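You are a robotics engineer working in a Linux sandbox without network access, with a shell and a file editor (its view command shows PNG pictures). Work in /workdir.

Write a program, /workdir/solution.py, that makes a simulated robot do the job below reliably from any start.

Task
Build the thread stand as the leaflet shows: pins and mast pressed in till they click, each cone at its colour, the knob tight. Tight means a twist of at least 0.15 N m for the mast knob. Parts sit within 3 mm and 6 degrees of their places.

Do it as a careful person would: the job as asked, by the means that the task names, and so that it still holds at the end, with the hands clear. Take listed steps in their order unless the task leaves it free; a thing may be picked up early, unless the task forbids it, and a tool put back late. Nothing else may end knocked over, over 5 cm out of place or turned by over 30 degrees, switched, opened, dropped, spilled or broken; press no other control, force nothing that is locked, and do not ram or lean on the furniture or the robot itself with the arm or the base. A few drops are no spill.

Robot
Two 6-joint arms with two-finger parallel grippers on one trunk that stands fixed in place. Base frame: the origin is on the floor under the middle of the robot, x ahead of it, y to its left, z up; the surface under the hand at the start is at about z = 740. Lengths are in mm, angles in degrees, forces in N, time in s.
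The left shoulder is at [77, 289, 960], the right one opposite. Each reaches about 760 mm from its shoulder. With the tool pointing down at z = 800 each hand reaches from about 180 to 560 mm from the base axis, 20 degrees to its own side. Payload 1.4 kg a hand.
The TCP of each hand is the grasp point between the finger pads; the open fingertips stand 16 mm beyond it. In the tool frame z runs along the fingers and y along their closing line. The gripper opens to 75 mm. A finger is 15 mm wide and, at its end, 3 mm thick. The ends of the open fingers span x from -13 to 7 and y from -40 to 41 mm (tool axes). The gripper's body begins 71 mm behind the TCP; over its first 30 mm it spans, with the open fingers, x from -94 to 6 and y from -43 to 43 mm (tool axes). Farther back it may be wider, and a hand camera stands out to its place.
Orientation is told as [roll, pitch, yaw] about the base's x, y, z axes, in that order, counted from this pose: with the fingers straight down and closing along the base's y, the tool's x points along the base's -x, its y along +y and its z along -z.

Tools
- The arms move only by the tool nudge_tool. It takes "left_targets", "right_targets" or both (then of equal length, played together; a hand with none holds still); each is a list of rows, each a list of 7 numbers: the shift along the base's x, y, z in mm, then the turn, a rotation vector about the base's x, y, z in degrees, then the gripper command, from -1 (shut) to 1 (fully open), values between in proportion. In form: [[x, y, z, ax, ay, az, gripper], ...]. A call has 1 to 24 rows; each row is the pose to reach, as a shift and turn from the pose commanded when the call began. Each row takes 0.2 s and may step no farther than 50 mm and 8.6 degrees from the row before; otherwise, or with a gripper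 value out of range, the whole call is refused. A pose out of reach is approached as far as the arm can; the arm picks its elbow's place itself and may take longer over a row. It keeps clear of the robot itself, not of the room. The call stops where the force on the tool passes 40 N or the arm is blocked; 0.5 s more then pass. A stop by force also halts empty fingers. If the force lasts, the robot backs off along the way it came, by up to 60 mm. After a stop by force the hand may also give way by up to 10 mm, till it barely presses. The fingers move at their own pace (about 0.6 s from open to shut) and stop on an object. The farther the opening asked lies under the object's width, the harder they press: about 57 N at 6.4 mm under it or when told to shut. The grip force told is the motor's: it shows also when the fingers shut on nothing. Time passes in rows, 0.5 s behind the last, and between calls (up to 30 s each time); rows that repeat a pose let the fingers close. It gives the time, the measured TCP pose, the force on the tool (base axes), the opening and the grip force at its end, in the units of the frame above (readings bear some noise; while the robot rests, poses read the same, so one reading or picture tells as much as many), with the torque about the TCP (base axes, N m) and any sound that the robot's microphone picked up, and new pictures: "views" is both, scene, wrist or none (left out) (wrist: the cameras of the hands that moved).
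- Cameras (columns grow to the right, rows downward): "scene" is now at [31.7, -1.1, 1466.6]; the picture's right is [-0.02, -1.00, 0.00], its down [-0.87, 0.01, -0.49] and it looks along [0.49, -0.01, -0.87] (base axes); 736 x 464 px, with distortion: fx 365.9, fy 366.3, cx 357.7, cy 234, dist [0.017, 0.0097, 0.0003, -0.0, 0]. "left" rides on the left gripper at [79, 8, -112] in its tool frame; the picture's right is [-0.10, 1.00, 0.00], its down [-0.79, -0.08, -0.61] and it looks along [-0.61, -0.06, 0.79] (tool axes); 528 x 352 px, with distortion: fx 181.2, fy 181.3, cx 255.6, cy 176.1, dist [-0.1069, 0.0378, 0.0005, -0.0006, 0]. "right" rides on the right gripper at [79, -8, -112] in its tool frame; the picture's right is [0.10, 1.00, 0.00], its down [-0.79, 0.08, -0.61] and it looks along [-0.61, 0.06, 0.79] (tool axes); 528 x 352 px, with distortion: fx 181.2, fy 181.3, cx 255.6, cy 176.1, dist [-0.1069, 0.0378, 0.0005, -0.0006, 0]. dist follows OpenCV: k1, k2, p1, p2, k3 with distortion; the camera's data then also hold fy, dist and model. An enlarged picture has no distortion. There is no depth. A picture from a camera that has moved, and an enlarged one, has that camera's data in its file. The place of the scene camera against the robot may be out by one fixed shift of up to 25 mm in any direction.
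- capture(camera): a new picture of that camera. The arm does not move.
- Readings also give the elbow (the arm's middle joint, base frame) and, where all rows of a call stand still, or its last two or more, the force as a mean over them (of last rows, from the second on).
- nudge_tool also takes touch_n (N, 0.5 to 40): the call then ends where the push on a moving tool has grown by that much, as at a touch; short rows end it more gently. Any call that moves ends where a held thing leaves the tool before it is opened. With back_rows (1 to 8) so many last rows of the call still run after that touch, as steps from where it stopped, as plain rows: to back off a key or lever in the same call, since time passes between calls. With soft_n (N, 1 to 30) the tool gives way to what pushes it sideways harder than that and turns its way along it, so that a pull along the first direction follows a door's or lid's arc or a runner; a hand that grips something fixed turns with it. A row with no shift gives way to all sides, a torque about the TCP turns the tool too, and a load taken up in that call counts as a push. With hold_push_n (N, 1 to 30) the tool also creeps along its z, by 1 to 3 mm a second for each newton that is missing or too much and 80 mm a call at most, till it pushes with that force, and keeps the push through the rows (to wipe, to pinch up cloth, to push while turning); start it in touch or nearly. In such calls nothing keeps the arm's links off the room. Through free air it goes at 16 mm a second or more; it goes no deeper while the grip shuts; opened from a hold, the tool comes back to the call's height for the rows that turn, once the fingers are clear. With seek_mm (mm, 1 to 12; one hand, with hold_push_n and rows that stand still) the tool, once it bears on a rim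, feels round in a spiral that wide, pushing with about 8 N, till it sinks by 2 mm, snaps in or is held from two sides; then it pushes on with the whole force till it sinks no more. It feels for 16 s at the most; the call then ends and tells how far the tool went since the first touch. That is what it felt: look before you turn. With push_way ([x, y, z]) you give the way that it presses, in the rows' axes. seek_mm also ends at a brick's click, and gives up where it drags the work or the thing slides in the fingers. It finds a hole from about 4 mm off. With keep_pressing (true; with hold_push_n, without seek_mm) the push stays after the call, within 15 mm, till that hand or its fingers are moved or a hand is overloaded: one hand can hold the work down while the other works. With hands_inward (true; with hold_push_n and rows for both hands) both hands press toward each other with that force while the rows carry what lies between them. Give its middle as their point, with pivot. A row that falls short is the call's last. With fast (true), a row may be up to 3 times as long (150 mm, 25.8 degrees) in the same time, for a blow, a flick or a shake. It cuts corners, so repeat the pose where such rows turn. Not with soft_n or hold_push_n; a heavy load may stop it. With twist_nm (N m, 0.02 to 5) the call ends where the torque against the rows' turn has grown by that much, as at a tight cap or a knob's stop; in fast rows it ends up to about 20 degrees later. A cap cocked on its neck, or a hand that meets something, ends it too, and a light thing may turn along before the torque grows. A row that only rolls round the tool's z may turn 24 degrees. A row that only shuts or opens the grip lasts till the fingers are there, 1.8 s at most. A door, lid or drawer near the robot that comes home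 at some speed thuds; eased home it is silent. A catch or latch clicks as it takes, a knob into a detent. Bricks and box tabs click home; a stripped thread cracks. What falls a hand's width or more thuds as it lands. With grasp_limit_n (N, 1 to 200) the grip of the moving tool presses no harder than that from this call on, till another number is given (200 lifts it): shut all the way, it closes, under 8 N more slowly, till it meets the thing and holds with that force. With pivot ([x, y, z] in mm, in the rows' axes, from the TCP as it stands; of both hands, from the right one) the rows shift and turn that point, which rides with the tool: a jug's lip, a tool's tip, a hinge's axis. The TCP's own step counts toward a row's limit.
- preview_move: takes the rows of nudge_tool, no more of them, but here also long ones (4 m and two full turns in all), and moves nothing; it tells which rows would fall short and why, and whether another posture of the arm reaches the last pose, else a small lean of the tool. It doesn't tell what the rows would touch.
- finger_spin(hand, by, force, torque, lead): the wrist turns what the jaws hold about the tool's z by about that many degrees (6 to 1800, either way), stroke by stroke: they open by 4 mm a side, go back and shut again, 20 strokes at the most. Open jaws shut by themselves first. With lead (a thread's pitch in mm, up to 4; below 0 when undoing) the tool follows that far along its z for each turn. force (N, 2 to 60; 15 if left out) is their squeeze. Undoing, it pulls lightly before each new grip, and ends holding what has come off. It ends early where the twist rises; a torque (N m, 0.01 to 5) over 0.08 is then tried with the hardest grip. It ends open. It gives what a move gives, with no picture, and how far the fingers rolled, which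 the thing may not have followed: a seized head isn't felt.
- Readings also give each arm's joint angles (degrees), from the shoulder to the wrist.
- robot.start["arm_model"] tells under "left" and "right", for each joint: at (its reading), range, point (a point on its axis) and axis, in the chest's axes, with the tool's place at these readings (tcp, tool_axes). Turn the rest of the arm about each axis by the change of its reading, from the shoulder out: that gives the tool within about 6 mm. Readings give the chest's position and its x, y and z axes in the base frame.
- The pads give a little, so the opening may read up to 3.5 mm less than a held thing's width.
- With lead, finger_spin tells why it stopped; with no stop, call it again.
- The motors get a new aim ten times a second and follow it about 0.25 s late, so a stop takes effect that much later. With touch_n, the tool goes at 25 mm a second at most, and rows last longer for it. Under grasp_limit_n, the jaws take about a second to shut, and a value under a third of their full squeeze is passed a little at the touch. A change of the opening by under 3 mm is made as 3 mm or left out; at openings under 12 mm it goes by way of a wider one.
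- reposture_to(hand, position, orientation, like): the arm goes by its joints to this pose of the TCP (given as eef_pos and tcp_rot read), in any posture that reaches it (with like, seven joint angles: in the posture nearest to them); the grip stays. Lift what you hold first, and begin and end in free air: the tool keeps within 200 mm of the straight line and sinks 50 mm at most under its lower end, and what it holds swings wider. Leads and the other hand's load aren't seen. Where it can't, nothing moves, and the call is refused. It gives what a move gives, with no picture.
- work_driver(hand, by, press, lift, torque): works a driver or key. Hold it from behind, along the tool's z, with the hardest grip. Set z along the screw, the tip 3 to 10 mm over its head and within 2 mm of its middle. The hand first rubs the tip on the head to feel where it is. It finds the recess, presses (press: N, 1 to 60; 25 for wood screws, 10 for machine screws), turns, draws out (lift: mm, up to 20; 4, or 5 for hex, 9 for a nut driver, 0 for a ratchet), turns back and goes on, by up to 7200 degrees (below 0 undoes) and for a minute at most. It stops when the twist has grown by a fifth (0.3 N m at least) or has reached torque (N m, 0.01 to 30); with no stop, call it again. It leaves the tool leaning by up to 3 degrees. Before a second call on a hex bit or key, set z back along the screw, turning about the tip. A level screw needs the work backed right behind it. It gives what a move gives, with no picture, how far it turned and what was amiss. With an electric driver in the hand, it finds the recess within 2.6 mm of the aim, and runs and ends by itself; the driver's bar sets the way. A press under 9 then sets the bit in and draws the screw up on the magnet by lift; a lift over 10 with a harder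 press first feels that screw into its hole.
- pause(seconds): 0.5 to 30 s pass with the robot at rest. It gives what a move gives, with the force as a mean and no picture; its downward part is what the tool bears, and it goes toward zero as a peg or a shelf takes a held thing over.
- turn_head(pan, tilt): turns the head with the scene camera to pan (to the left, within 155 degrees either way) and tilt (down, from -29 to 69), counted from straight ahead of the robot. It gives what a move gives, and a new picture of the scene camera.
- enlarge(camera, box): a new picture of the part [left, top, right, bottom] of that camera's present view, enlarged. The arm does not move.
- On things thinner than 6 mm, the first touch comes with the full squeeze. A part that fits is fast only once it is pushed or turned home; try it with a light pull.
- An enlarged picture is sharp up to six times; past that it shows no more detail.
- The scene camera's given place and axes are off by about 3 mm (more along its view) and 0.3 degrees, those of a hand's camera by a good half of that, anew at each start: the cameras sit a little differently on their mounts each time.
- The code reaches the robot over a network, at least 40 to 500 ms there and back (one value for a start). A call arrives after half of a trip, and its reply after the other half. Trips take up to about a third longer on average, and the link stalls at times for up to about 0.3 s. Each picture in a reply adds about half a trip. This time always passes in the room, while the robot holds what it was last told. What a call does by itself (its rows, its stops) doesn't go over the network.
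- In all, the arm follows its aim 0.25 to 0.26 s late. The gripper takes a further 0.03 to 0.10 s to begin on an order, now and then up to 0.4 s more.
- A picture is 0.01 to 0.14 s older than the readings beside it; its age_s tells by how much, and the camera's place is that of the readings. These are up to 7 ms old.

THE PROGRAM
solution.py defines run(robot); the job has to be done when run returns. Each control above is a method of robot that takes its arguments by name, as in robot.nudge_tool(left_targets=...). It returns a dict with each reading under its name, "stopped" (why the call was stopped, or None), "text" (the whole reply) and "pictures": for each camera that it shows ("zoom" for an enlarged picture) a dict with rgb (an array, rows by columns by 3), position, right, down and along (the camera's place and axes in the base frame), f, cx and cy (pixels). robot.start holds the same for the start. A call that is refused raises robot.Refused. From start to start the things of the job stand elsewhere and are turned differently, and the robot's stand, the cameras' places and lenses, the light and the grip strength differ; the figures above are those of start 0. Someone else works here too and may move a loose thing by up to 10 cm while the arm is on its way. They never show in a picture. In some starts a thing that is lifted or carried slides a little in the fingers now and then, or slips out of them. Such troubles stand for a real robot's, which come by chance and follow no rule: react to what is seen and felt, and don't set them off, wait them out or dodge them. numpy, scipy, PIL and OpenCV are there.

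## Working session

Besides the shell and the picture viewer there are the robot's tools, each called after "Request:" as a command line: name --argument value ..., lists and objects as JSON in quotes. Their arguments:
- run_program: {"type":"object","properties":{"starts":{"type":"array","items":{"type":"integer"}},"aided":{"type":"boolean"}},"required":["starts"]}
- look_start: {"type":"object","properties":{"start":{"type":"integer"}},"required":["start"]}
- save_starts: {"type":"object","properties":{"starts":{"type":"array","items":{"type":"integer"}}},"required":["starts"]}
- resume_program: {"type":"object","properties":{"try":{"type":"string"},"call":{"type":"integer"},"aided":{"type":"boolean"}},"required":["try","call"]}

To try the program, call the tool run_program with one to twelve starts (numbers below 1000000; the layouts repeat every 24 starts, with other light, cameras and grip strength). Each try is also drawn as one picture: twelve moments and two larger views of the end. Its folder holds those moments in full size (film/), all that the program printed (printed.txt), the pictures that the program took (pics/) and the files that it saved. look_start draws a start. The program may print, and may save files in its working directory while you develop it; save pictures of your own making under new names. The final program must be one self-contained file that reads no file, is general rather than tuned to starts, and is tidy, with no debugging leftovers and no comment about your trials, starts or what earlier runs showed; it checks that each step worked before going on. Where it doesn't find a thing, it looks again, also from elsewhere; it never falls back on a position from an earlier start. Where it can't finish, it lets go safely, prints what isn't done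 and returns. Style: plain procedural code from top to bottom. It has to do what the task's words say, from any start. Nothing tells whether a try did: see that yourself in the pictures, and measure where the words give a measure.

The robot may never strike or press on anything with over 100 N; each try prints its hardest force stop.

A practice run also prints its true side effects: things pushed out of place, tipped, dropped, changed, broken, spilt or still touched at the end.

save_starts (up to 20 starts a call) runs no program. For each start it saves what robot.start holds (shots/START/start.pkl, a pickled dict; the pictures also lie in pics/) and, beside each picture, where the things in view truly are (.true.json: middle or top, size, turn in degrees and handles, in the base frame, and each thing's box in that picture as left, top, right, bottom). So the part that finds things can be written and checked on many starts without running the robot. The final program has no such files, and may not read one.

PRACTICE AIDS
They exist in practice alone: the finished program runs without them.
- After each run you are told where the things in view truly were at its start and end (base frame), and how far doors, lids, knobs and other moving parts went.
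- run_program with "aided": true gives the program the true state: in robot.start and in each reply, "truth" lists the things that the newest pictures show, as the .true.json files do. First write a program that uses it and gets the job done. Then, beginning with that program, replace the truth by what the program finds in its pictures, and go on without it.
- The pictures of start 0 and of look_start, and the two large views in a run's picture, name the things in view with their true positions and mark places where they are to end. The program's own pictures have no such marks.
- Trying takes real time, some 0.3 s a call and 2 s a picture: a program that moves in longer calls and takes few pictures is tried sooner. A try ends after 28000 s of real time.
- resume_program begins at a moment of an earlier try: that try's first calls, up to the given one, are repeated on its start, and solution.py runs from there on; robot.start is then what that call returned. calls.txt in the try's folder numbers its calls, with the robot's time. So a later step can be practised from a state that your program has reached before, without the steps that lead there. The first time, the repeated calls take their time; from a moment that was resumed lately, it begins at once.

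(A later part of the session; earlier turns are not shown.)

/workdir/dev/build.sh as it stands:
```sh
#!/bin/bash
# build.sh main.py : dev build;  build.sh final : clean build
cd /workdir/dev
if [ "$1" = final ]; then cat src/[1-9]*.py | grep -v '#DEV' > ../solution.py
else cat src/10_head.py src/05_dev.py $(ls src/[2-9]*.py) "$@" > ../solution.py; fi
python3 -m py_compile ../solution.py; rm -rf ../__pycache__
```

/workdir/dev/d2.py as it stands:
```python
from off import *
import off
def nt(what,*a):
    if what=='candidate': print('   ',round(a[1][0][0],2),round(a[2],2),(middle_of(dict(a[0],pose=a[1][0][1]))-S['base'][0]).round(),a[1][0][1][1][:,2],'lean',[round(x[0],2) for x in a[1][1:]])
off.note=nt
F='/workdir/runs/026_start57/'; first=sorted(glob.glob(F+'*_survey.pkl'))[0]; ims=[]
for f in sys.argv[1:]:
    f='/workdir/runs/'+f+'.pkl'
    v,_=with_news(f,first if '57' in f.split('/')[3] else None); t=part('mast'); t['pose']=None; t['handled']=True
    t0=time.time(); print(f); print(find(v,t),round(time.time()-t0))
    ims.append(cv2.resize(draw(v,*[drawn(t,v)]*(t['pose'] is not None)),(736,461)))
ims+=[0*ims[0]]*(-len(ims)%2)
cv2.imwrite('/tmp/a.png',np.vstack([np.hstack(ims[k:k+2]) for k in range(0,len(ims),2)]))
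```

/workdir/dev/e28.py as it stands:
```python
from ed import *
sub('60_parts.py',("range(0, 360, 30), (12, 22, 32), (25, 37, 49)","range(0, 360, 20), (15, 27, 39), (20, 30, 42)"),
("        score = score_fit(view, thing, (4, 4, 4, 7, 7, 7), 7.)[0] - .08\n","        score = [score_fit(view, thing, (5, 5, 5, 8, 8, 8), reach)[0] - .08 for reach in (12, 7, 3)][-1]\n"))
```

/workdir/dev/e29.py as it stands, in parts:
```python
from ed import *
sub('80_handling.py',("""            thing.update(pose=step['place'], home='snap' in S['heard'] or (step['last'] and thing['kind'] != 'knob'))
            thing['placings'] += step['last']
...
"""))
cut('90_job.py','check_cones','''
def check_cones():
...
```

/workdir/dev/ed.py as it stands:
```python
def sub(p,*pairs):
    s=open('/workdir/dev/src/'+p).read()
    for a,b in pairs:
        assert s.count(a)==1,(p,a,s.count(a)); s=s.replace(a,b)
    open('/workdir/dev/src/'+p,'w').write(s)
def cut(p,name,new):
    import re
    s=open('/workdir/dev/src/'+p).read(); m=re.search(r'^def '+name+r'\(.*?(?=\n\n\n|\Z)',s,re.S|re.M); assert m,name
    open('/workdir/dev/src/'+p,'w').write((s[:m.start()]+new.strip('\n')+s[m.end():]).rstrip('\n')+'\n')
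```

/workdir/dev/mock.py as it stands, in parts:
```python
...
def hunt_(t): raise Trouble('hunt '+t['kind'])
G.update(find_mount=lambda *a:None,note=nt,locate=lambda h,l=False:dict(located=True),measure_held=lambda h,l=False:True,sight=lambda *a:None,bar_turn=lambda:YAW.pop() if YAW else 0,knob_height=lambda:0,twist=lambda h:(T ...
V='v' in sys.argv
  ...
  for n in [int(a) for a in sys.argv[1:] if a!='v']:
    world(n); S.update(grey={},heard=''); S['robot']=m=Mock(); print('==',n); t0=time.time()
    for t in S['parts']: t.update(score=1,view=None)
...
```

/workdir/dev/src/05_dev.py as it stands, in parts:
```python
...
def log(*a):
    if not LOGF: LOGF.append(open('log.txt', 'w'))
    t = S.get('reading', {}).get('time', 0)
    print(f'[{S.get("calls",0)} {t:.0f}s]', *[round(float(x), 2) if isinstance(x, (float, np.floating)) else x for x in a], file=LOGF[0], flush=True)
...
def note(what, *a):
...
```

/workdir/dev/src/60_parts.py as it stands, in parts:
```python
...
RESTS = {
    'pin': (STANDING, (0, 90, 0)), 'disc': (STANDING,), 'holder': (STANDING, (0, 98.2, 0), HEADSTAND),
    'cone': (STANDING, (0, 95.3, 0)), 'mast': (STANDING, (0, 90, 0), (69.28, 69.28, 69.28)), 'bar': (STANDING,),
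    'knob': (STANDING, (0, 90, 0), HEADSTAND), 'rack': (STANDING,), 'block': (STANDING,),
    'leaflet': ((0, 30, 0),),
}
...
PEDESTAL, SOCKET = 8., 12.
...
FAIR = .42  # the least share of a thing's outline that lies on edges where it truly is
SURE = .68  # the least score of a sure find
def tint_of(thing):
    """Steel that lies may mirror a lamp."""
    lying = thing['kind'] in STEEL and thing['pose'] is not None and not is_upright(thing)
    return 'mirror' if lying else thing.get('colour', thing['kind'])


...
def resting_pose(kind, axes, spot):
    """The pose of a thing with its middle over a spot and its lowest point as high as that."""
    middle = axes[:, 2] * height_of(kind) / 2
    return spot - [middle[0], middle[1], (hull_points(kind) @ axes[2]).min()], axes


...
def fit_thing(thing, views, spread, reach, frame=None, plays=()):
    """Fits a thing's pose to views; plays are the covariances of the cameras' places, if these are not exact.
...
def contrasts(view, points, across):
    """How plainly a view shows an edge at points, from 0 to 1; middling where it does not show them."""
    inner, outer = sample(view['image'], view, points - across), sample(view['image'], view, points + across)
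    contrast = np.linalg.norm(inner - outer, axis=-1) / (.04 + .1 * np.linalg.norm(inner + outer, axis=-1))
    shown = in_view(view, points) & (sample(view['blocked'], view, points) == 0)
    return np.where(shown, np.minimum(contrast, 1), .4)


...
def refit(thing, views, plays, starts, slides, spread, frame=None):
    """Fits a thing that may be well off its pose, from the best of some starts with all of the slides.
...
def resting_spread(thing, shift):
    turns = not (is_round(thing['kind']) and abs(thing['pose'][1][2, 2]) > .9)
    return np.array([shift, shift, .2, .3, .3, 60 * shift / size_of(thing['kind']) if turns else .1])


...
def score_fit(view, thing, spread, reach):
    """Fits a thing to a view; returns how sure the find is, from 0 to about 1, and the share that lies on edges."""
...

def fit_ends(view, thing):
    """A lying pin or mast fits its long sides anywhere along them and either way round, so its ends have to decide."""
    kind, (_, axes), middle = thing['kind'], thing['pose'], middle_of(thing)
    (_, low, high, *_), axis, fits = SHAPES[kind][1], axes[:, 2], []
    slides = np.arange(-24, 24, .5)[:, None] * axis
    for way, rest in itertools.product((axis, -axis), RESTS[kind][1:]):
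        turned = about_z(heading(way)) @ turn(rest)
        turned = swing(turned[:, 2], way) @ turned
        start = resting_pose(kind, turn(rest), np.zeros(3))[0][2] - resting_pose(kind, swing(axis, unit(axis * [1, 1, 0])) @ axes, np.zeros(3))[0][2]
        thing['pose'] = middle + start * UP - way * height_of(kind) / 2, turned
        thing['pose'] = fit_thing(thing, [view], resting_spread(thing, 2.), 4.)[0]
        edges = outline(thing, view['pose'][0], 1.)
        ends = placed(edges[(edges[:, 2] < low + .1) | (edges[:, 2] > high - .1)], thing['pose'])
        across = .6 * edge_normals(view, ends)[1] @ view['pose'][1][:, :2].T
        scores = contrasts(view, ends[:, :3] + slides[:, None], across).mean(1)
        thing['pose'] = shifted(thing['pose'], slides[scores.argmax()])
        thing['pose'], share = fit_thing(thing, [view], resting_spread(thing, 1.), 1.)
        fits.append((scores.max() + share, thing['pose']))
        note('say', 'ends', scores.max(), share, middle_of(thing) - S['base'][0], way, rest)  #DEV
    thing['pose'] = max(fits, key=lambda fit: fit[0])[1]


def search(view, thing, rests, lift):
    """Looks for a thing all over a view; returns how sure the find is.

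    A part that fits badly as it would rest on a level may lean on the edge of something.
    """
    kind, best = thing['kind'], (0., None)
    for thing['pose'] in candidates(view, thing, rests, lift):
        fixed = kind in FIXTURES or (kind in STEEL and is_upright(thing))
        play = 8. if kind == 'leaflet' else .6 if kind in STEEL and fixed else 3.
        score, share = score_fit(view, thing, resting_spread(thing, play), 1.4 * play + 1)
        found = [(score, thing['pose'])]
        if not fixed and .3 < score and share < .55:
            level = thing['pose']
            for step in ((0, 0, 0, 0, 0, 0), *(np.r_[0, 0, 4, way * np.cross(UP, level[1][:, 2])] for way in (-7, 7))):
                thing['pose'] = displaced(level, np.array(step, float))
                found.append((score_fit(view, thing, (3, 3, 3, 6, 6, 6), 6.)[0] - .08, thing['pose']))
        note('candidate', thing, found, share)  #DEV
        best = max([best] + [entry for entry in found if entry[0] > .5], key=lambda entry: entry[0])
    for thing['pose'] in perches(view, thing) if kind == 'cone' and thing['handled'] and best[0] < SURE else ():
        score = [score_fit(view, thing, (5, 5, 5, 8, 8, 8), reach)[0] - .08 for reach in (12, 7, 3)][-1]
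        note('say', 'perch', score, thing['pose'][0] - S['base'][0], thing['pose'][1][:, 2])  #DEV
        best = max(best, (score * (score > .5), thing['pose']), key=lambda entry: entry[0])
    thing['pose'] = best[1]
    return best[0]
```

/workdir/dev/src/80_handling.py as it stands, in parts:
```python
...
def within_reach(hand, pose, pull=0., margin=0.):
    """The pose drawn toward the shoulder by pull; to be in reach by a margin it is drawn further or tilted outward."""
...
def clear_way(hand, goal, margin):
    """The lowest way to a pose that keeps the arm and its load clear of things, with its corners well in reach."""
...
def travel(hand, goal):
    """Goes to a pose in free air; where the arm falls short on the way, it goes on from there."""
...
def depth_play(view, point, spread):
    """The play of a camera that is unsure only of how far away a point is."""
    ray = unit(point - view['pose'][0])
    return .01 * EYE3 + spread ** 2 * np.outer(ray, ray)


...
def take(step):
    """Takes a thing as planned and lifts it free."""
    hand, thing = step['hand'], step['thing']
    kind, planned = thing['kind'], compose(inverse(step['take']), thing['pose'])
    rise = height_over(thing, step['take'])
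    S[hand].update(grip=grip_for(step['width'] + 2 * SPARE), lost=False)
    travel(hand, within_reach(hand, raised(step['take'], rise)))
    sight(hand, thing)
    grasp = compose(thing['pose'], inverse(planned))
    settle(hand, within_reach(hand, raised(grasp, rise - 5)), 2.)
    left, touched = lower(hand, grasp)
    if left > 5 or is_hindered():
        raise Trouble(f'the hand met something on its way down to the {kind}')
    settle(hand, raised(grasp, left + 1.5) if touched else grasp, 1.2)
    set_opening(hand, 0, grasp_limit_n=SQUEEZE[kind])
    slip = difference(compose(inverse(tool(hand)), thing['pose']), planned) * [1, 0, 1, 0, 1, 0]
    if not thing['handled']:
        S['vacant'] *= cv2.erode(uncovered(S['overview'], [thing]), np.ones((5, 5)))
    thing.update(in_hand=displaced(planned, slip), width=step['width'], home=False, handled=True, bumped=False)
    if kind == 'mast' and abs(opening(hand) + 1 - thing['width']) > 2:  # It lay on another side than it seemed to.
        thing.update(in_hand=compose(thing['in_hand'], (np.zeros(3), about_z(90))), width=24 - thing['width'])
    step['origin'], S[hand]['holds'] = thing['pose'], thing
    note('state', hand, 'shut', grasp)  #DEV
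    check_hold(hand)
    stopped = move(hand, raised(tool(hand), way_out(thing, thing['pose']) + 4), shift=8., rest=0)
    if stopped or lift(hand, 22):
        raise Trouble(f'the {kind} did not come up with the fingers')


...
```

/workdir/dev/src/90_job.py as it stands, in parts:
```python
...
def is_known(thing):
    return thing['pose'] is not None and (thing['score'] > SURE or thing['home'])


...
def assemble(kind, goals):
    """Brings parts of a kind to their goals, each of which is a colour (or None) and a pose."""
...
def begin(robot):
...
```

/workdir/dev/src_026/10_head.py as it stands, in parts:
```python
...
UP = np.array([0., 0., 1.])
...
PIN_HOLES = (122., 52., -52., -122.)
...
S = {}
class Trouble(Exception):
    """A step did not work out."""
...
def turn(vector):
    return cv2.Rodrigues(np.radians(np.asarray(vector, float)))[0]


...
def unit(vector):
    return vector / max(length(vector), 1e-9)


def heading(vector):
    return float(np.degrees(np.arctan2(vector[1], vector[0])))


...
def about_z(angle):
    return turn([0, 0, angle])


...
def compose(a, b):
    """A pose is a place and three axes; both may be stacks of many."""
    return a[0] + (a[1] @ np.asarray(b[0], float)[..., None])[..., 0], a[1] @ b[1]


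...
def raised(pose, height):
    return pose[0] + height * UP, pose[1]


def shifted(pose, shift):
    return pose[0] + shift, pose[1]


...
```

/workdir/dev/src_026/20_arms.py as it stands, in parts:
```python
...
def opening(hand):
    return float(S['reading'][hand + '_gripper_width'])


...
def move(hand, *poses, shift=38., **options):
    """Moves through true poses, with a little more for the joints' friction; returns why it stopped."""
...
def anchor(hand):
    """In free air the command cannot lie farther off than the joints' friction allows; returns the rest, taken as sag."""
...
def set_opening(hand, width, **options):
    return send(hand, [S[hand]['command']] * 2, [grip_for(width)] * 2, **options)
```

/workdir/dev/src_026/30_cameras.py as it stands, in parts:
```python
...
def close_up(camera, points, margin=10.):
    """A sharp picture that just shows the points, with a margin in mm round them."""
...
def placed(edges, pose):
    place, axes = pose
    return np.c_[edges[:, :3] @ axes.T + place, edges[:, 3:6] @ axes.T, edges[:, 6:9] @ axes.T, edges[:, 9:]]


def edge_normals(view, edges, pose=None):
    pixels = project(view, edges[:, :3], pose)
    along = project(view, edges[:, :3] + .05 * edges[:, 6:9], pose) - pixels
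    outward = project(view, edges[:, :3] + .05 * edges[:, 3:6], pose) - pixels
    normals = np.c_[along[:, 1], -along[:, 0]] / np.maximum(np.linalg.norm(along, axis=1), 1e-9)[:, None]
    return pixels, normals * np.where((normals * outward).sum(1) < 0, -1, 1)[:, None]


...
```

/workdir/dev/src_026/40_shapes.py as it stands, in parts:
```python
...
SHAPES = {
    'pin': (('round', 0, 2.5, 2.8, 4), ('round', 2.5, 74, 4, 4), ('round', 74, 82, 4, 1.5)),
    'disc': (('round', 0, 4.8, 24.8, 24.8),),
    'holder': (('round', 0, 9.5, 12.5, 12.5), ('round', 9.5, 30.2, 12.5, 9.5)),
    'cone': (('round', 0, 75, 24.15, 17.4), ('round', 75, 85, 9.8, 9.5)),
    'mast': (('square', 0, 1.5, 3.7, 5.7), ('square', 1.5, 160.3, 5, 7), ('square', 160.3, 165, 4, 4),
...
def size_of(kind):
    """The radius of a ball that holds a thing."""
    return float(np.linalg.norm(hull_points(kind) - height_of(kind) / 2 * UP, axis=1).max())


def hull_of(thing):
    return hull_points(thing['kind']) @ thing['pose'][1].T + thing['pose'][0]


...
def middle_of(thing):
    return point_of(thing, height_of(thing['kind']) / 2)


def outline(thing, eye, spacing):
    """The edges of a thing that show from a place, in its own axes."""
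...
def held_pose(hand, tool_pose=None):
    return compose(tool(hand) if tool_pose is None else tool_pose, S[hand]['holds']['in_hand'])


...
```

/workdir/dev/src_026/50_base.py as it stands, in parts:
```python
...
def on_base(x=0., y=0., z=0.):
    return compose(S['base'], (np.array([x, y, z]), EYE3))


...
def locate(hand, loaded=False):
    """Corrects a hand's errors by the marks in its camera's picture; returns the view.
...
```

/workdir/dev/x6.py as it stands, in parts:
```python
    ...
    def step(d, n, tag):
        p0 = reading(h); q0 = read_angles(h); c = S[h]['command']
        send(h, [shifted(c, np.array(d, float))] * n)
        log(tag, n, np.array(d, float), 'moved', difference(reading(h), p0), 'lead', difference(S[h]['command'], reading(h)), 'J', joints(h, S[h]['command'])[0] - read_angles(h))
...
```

View /tmp/a.png

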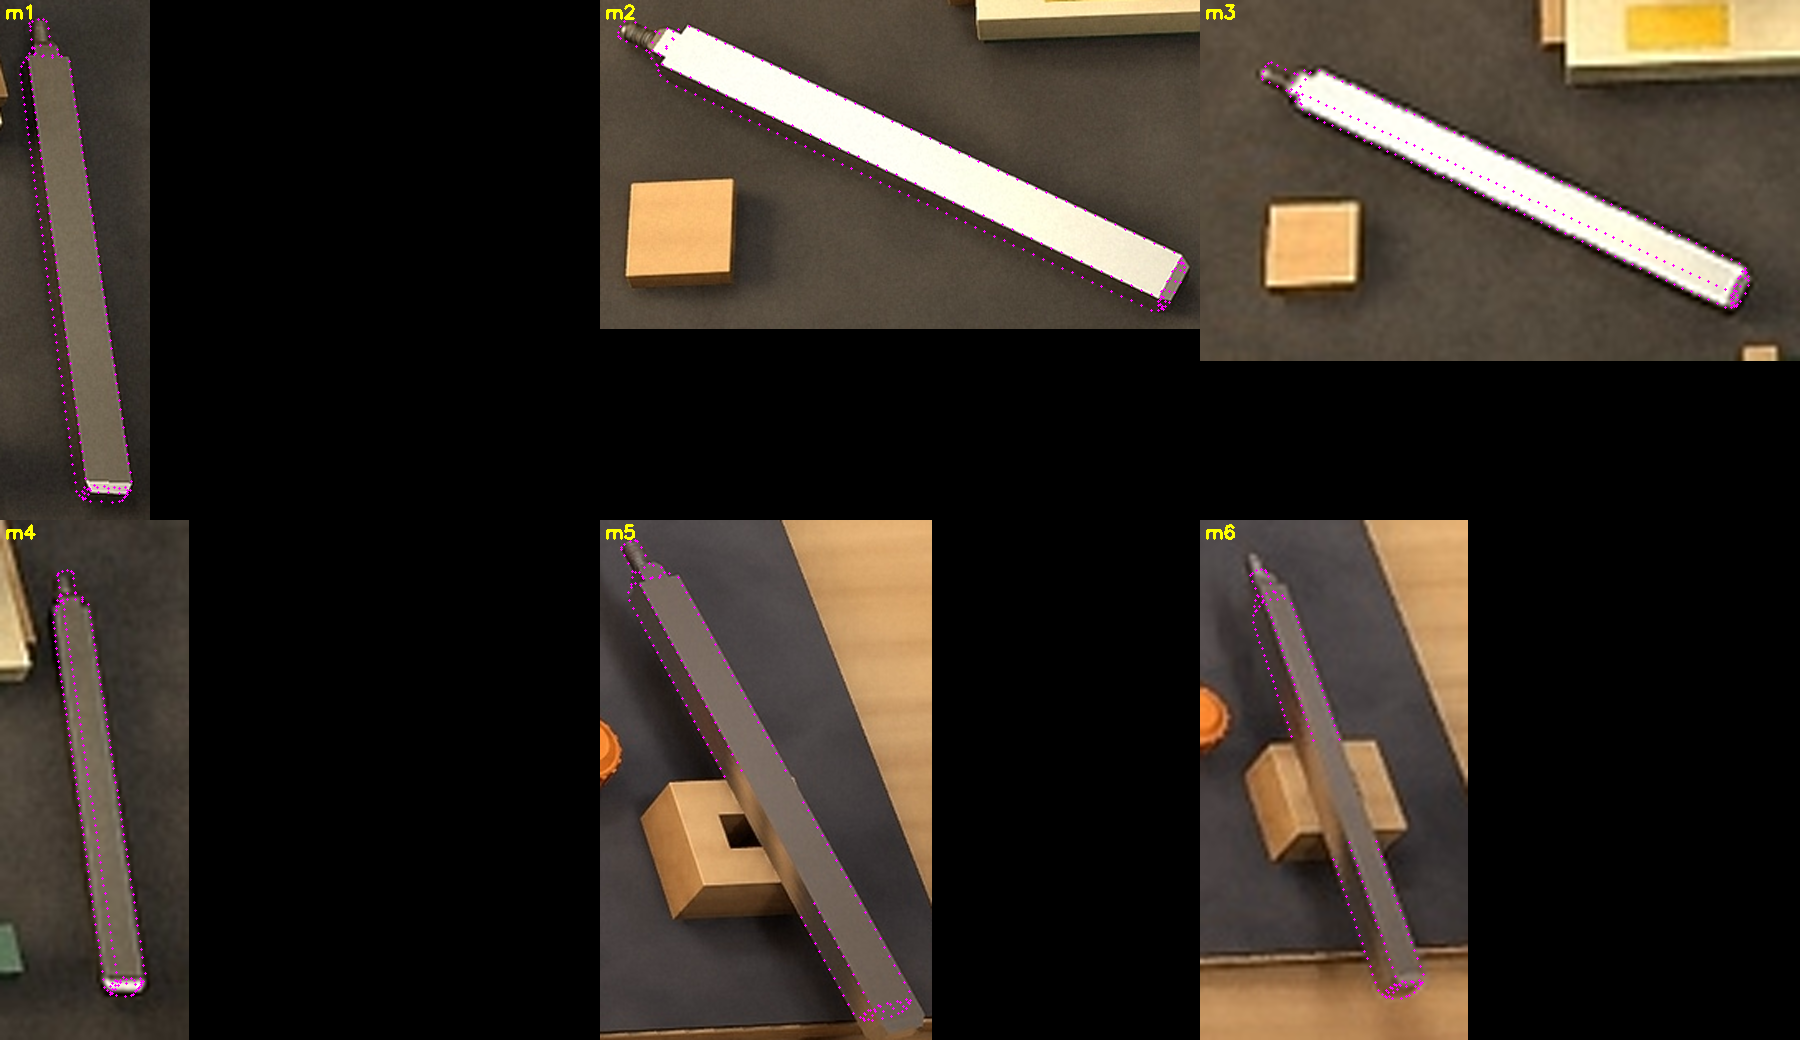

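```bash
cd /workdir/dev; cat > /tmp/e.py <<'E'
import sys; sys.path.insert(0,'/workdir/dev')
from ed import *
cut('60_parts.py','fit_ends','''
def fit_ends(view, thing):
    """A lying pin or mast fits its long sides anywhere along them and either way round, so its ends have to decide."""
    kind, middle, axis = thing['kind'], middle_of(thing), thing['pose'][1][:, 2]
    (_, low, high, *_), fits = SHAPES[kind][1], []
    spot = np.r_[middle[:2], hull_of(thing)[:, 2].min()]
    slides = np.arange(-24, 24, .5)[:, None] * axis
    for way, rest in itertools.product((axis, -axis), RESTS[kind][1:]):
        thing['pose'] = resting_pose(kind, about_z(heading(way)) @ turn(rest), spot)
        thing['pose'] = fit_thing(thing, [view], resting_spread(thing, 2.), 4.)[0]
        edges = outline(thing, view['pose'][0], 1.)
        ends = placed(edges[(edges[:, 2] < low + .1) | (edges[:, 2] > high - .1)], thing['pose'])
        across = .6 * edge_normals(view, ends)[1] @ view['pose'][1][:, :2].T
        scores = contrasts(view, ends[:, :3] + slides[:, None], across).mean(1)
        thing['pose'] = shifted(thing['pose'], slides[scores.argmax()])
        thing['pose'], share = fit_thing(thing, [view], resting_spread(thing, 1.), 1.)
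        fits.append((scores.max() + share, thing['pose']))
        note('ends', scores.max(), share, middle_of(thing) - S['base'][0], way, rest)  #DEV
    thing['pose'] = max(fits, key=lambda fit: fit[0])[1]
''')
sub('60_parts.py',
("""        found = [(score, thing['pose'])]
        if not fixed and .3 < score and share < .55:
""","""        if tint_of(thing) == 'mirror' and score > .3:
            fit_ends(view, thing)
            score, share = score_fit(view, thing, resting_spread(thing, 1.), 1.)
        found = [(score, thing['pose'])]
        if not fixed and tint_of(thing) != 'mirror' and .3 < score and share < .55:
"""))
cut('80_handling.py','sight','''
def leanings(thing):
    """Poses of a fallen thing that look alike to the head camera: it may lean or lie on something."""
    middle, size = middle_of(thing), size_of(thing['kind'])
    ray = unit(S['overview']['pose'][0] - middle)
    across = unit(np.cross(ray, thing['pose'][1][:, 1 if thing['kind'] == 'bar' else 2]))
    pace = min(250 / size, 10)
    turns = [turn(pace * (pitch * across + .8 * yaw * UP)) for pitch in range(-int(20 / pace), int(20 / pace) + 1)
             for yaw in (-1, 0, 1)]
    return [compose((middle + rise * ray, turned), shifted(thing['pose'], -middle))
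            for rise in np.arange(0, min(size / 2, 36), 7.) for turned in turns]


def has_fallen(thing):
    return abs(thing['pose'][1][2, 2]) < .9 or (thing['kind'] == 'bar' and thing['handled'])


def sight(hand, thing):
    """Makes a thing's pose exact in a close-up of a hand's camera."""
    depth = 3. if locate(hand)['located'] else 1.
    view, middle = close_up(hand, hull_of(thing), 18), middle_of(thing)
    starts, lean = (leanings(thing), 4.) if has_fallen(thing) else ([thing['pose']], 1.5)
    slides = np.array(list(itertools.product(np.arange(-9, 9.1, 1.5), repeat=2))) @ view['pose'][1][:, :2].T
    note('before', 'take', thing, [view])  #DEV
    share = refit(thing, [view], [depth_play(view, middle, depth)], starts, slides, (2.5, 2.5, 1.5, lean, lean, 3))
    note('after', 'take', thing, [view], share, hand)  #DEV
    if share < FAIR:
        thing['missed_at'] = middle
        raise Trouble(f'the {thing["kind"]} is not where it was')
''')
sub('80_handling.py',("""    travel(hand, within_reach(hand, raised(step['take'], rise)))
""","""    travel(hand, within_reach(hand, raised(step['take'], rise + 20 * has_fallen(thing))))
"""))
E
python3 /tmp/e.py
sed -i "s/^    ims.append(cv2.resize(draw(v,\*\[drawn(t,v)\]\*(t\['pose'\] is not None)),(736,461)))/    ims.append(cv2.resize(draw(v,*([drawn(t,v)] if t['pose'] is not None else [])),(736,461)))/" d2.py
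python3 d2.py 027_start57/0621_inspect 027_start57/0644_inspect  027_start57/0664_hunt 023_start45/0876_inspect 023_start45/1100_inspect 023_start45/1118_hunt| cut -c1-120; ls ../runs/023_start45/{08[789],09[01],11}*take.pkl 2>/dev/null| xargs -n1 basename | tr '\n' ' '
```

```text
/workdir/runs/027_start57/0621_inspect.pkl
    -0.49 0.13 [-0.  0. 81.] [0. 0. 1.] lean []
    0.73 0.75 [ -97. -175.  -13.] [ 1.  -0.1  0. ] lean []
    0.73 0.75 [ -97. -175.  -13.] [ 1.  -0.1  0. ] lean []
    0.73 0.75 [ -97. -175.  -13.] [ 1.  -0.1  0. ] lean []
    0.74 0.75 [ -97. -175.  -13.] [ 1.  -0.1  0. ] lean []
    0.73 0.75 [ -97. -175.  -13.] [ 1.  -0.1  0. ] lean []
    0.24 0.21 [-30. -67.   7.] [0.1 1.  0. ] lean []
0.7375612 10
/workdir/runs/027_start57/0644_inspect.pkl
    0.84 0.82 [-89. 183. -13.] [0.5 0.9 0. ] lean []
    0.84 0.82 [-89. 183. -13.] [0.5 0.9 0. ] lean []
    0.84 0.82 [-89. 183. -13.] [0.5 0.9 0. ] lean []
    0.84 0.82 [-89. 183. -13.] [0.5 0.9 0. ] lean []
    0.52 0.62 [-123.  123.  -13.] [-0.5 -0.9 -0. ] lean []
    0.23 0.19 [-121.  125.  -11.] [0.5 0.9 0. ] lean []
0.84093213 8
/workdir/runs/027_start57/0664_hunt.pkl
    0.11 0.35 [ 116. -173.  -22.] [0. 1. 0.] lean []
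    0.11 0.38 [117. -95. -24.] [-0. -1. -0.] lean []
    0.16 0.4 [ 116. -103.  -22.] [-0. -1. -0.] lean []
    0.13 0.42 [118. -88. -24.] [0. 1. 0.] lean []
    0.18 0.42 [116. -89. -22.] [0. 1. 0.] lean []
    0.14 0.4 [ 135. -138.  -22.] [ 0.  1. -0.] lean []
0.0 12
/workdir/runs/023_start45/0876_inspect.pkl
    -0.03 0.02 [-190. -311.   70.] [0. 0. 1.] lean []
    0.67 0.63 [-169. -318.  -11.] [ 1. -0. -0.] lean []
    0.67 0.63 [-169. -318.  -11.] [ 1. -0. -0.] lean []
    0.67 0.63 [-169. -318.  -11.] [ 1. -0. -0.] lean []
    0.67 0.63 [-169. -318.  -11.] [ 1. -0. -0.] lean []
    -0.19 0.48 [-248. -318.  -11.] [-1. -0.  0.] lean []
    0.44 0.53 [-233. -318.  -11.] [ 1. -0.  0.] lean []
0.66999245 5
/workdir/runs/023_start45/1100_inspect.pkl
    0.02 0.05 [-190. -311.   70.] [-0. -0.  1.] lean []
    0.61 0.48 [-159. -329.  -13.] [1.  0.2 0. ] lean []
    0.27 0.3 [-171. -329.  -11.] [-1.  -0.2  0. ] lean []
    0.61 0.48 [-159. -329.  -13.] [1.  0.2 0. ] lean []
    0.63 0.48 [-158. -329.  -13.] [ 1.   0.2 -0. ] lean []
    0.35 0.39 [-223. -340.  -13.] [1.  0.2 0. ] lean []
    0.08 0.17 [-231. -339.  -11.] [-1.  -0.1 -0. ] lean []
0.6263916 9
/workdir/runs/023_start45/1118_hunt.pkl
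    0.73 0.8 [ 173. -161.  -24.] [0. 1. 0.] lean []
    0.73 0.84 [175. -98. -24.] [0. 1. 0.] lean []
    0.22 0.38 [ 172. -122.  -22.] [ 0.  1. -0.] lean []
    0.78 0.85 [175. -88. -24.] [0. 1. 0.] lean []
    0.21 0.35 [ 171. -166.  -22.] [-0. -1.  0.] lean []
    0.21 0.39 [ 172. -115.  -22.] [-0. -1. -0.] lean []
0.77801335 12
0885_take.pkl 0905_take.pkl 1103_take.pkl 
```

```bash
cd /workdir/dev; cat > /tmp/e.py <<'E'
import sys; sys.path.insert(0,'/workdir/dev')
from ed import *
sub('60_parts.py',
("""        fits.append((scores.max() + share, thing['pose']))
""","""        fits.append((scores.max(), share, thing['pose']))
"""),
("""    thing['pose'] = max(fits, key=lambda fit: fit[0])[1]
""","""    plainness, _, thing['pose'] = max(fits, key=lambda fit: fit[0] + fit[1])
    return plainness
"""),
('''so its ends have to decide."""
    kind, middle, axis''','''so its ends have to decide.

    Returns how plainly they show.
    """
    kind, middle, axis'''),
("""            fit_ends(view, thing)
            score, share = score_fit(view, thing, resting_spread(thing, 1.), 1.)
""","""            ends = fit_ends(view, thing)
            score, share = score_fit(view, thing, resting_spread(thing, 1.), 1.)
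            score += min(ends, .5) - .35
            note('say', 'rod', score, share, ends, middle_of(thing) - S['base'][0], thing['pose'][1][:, 2])  #DEV
"""))
sub('90_job.py',("""    return thing['pose'] is not None and (thing['score'] > SURE or thing['home'])
""",'''    """Whether a thing is surely found; after a fruitless hunt a fair find has to do."""
    return thing['pose'] is not None and (thing['score'] > SURE or thing['home'] or thing['hunts'] > 0)
'''))
E
python3 /tmp/e.py
cat > xd.py <<'E'

DROPS = dict(pin=2, mast=1)
_travel = travel
def travel(hand, goal):
    t = S[hand]['holds']
    if t is not None and DROPS.get(t['kind'], 0) > 0 and not t.get('dropped'):
        DROPS[t['kind']] -= 1; t['dropped'] = True
        anchor(hand); path = clear_way(hand, goal, 10); k = int(len(path) * RNG[0].uniform(.1, .85))
        move(hand, *path[:k + 1]); log('TEST DROP', t['kind'], held_pose(hand)[0] - S['base'][0]); set_opening(hand, opening(hand) + 8); S[hand]['lost'] = True
        raise Trouble('test drop')
    _travel(hand, goal)
RNG = []
def run(robot):
    RNG.append(np.random.default_rng(int(abs(robot.start['right_eef_pos'][0] * 100))))
    begin(robot)
    holes = [on_base(0, y) for y in PIN_HOLES]
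    for kind, goals in (('pin', [(None, raised(hole, -SOCKET)) for hole in holes]), ('mast', [(None, on_base(0, 0, -SOCKET))])):
        try:
            assemble(kind, goals); print(kind, 'ok')
        except Trouble as e:
            log('STOPPED', e); print(kind, e)
E
python3 mock.py 9 | tail -3; ./build.sh xd.py
```

```text
TROUBLE a pin is not in its place

  rows 1728 calls 214 cpu 46
```

```bash
cd /workdir/dev; python3 mock.py 9 | head -5 | cut -c1-400; grep -n "def world" -A14 p1.py | cut -c1-240
```

```text
== 9
   pin R7(t30m120>t30m94)    TROUBLE 'vacant'
   pin R7(t30m112>t30m94)    TROUBLE 'vacant'
   pin R7(t30m100>t30m94)    TROUBLE 'vacant'
   pin R7(t30m83>t30m94)    TROUBLE 'vacant'
3:def world(n):
4-    load_start(n); T={}
5-    for c in ('scene','left','right'):
6-        for t in json.load(open(f'/workdir/shots/{n}/pics/000_{c}.true.json'))['things']: T[(t['name'],tuple(t['centre']))]=t
7-    b=[t for t in T.values() if 'bar' in t['name']][0]['centre']; S['base']=(np.array([b[0]+170,b[1]-10,769.]),EYE3); S['labels']=('yellow','green','red','blue')
8-    S['fixed']=[dict(kind='mat',pose=on_base(-70,0,TABLE-DECK)),dict(kind='cleats',pose=on_base(-9.5,0,MAT-DECK)),dict(kind='base',pose=on_base(-9.5,0,MAT-DECK)),
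9-      dict(kind='chest',pose=(np.array([28,0,780.]),EYE3)),dict(kind='rack',pose=on_base(55,-280,-18)),dict(kind='block',pose=on_base(-190,-310,-18)),dict(kind='leaflet',pose=(on_base(140,0,-29)[0],turn([0,30,0])))]
10-    S['fixed']+=[dict(kind='shoulder', pose=(shoulder(hand) - 100 * UP, EYE3)) for hand in HANDS]
11-    P=[dict(kind='pin',pose=on_base(55,-212.5-45*k,-18)) for k in range(4)]+[dict(kind='mast',pose=on_base(-190,-310,-18)),dict(kind='bar',pose=on_base(-170,10,-10))]
12-    P+=[dict(kind='disc',pose=on_base(x,y,-10)) for x in(-195,-110) for y in(240,325)]
13-    for t in T.values():
14-        k=t['name'].split()[-1]
15-        if k in('cone','holder'):
16-            c=np.array(t['centre']); p=dict(kind=k)
17-            if k=='cone': p['colour']=t['name'].split()[0]
```

```bash
cd /workdir/dev; sed -i "s/S.update(grey={},heard='')/S.update(grey={},heard='',vacant=1.,overview=None)/; s/G.update(find_mount/G.update(uncovered=lambda *a:np.ones((9,9),np.float32),find_mount/" mock.py; python3 mock.py 9 | tail -2 | cut -c1-300; ./build.sh xd.py
```

```text
   holder R13(t46m134>t52m96)   blue R8(t45m31>t45m111)   red R8(t30m42>t30m133)   green L8(t38m58>t38m60)   yellow L7(t30m170>t30m71)   mast R7(t23m90>t23m97)   bar R11(t25m83>t25m48)   knob R9(t23m78>t23m43)
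  rows 4372 calls 573 cpu 26
```

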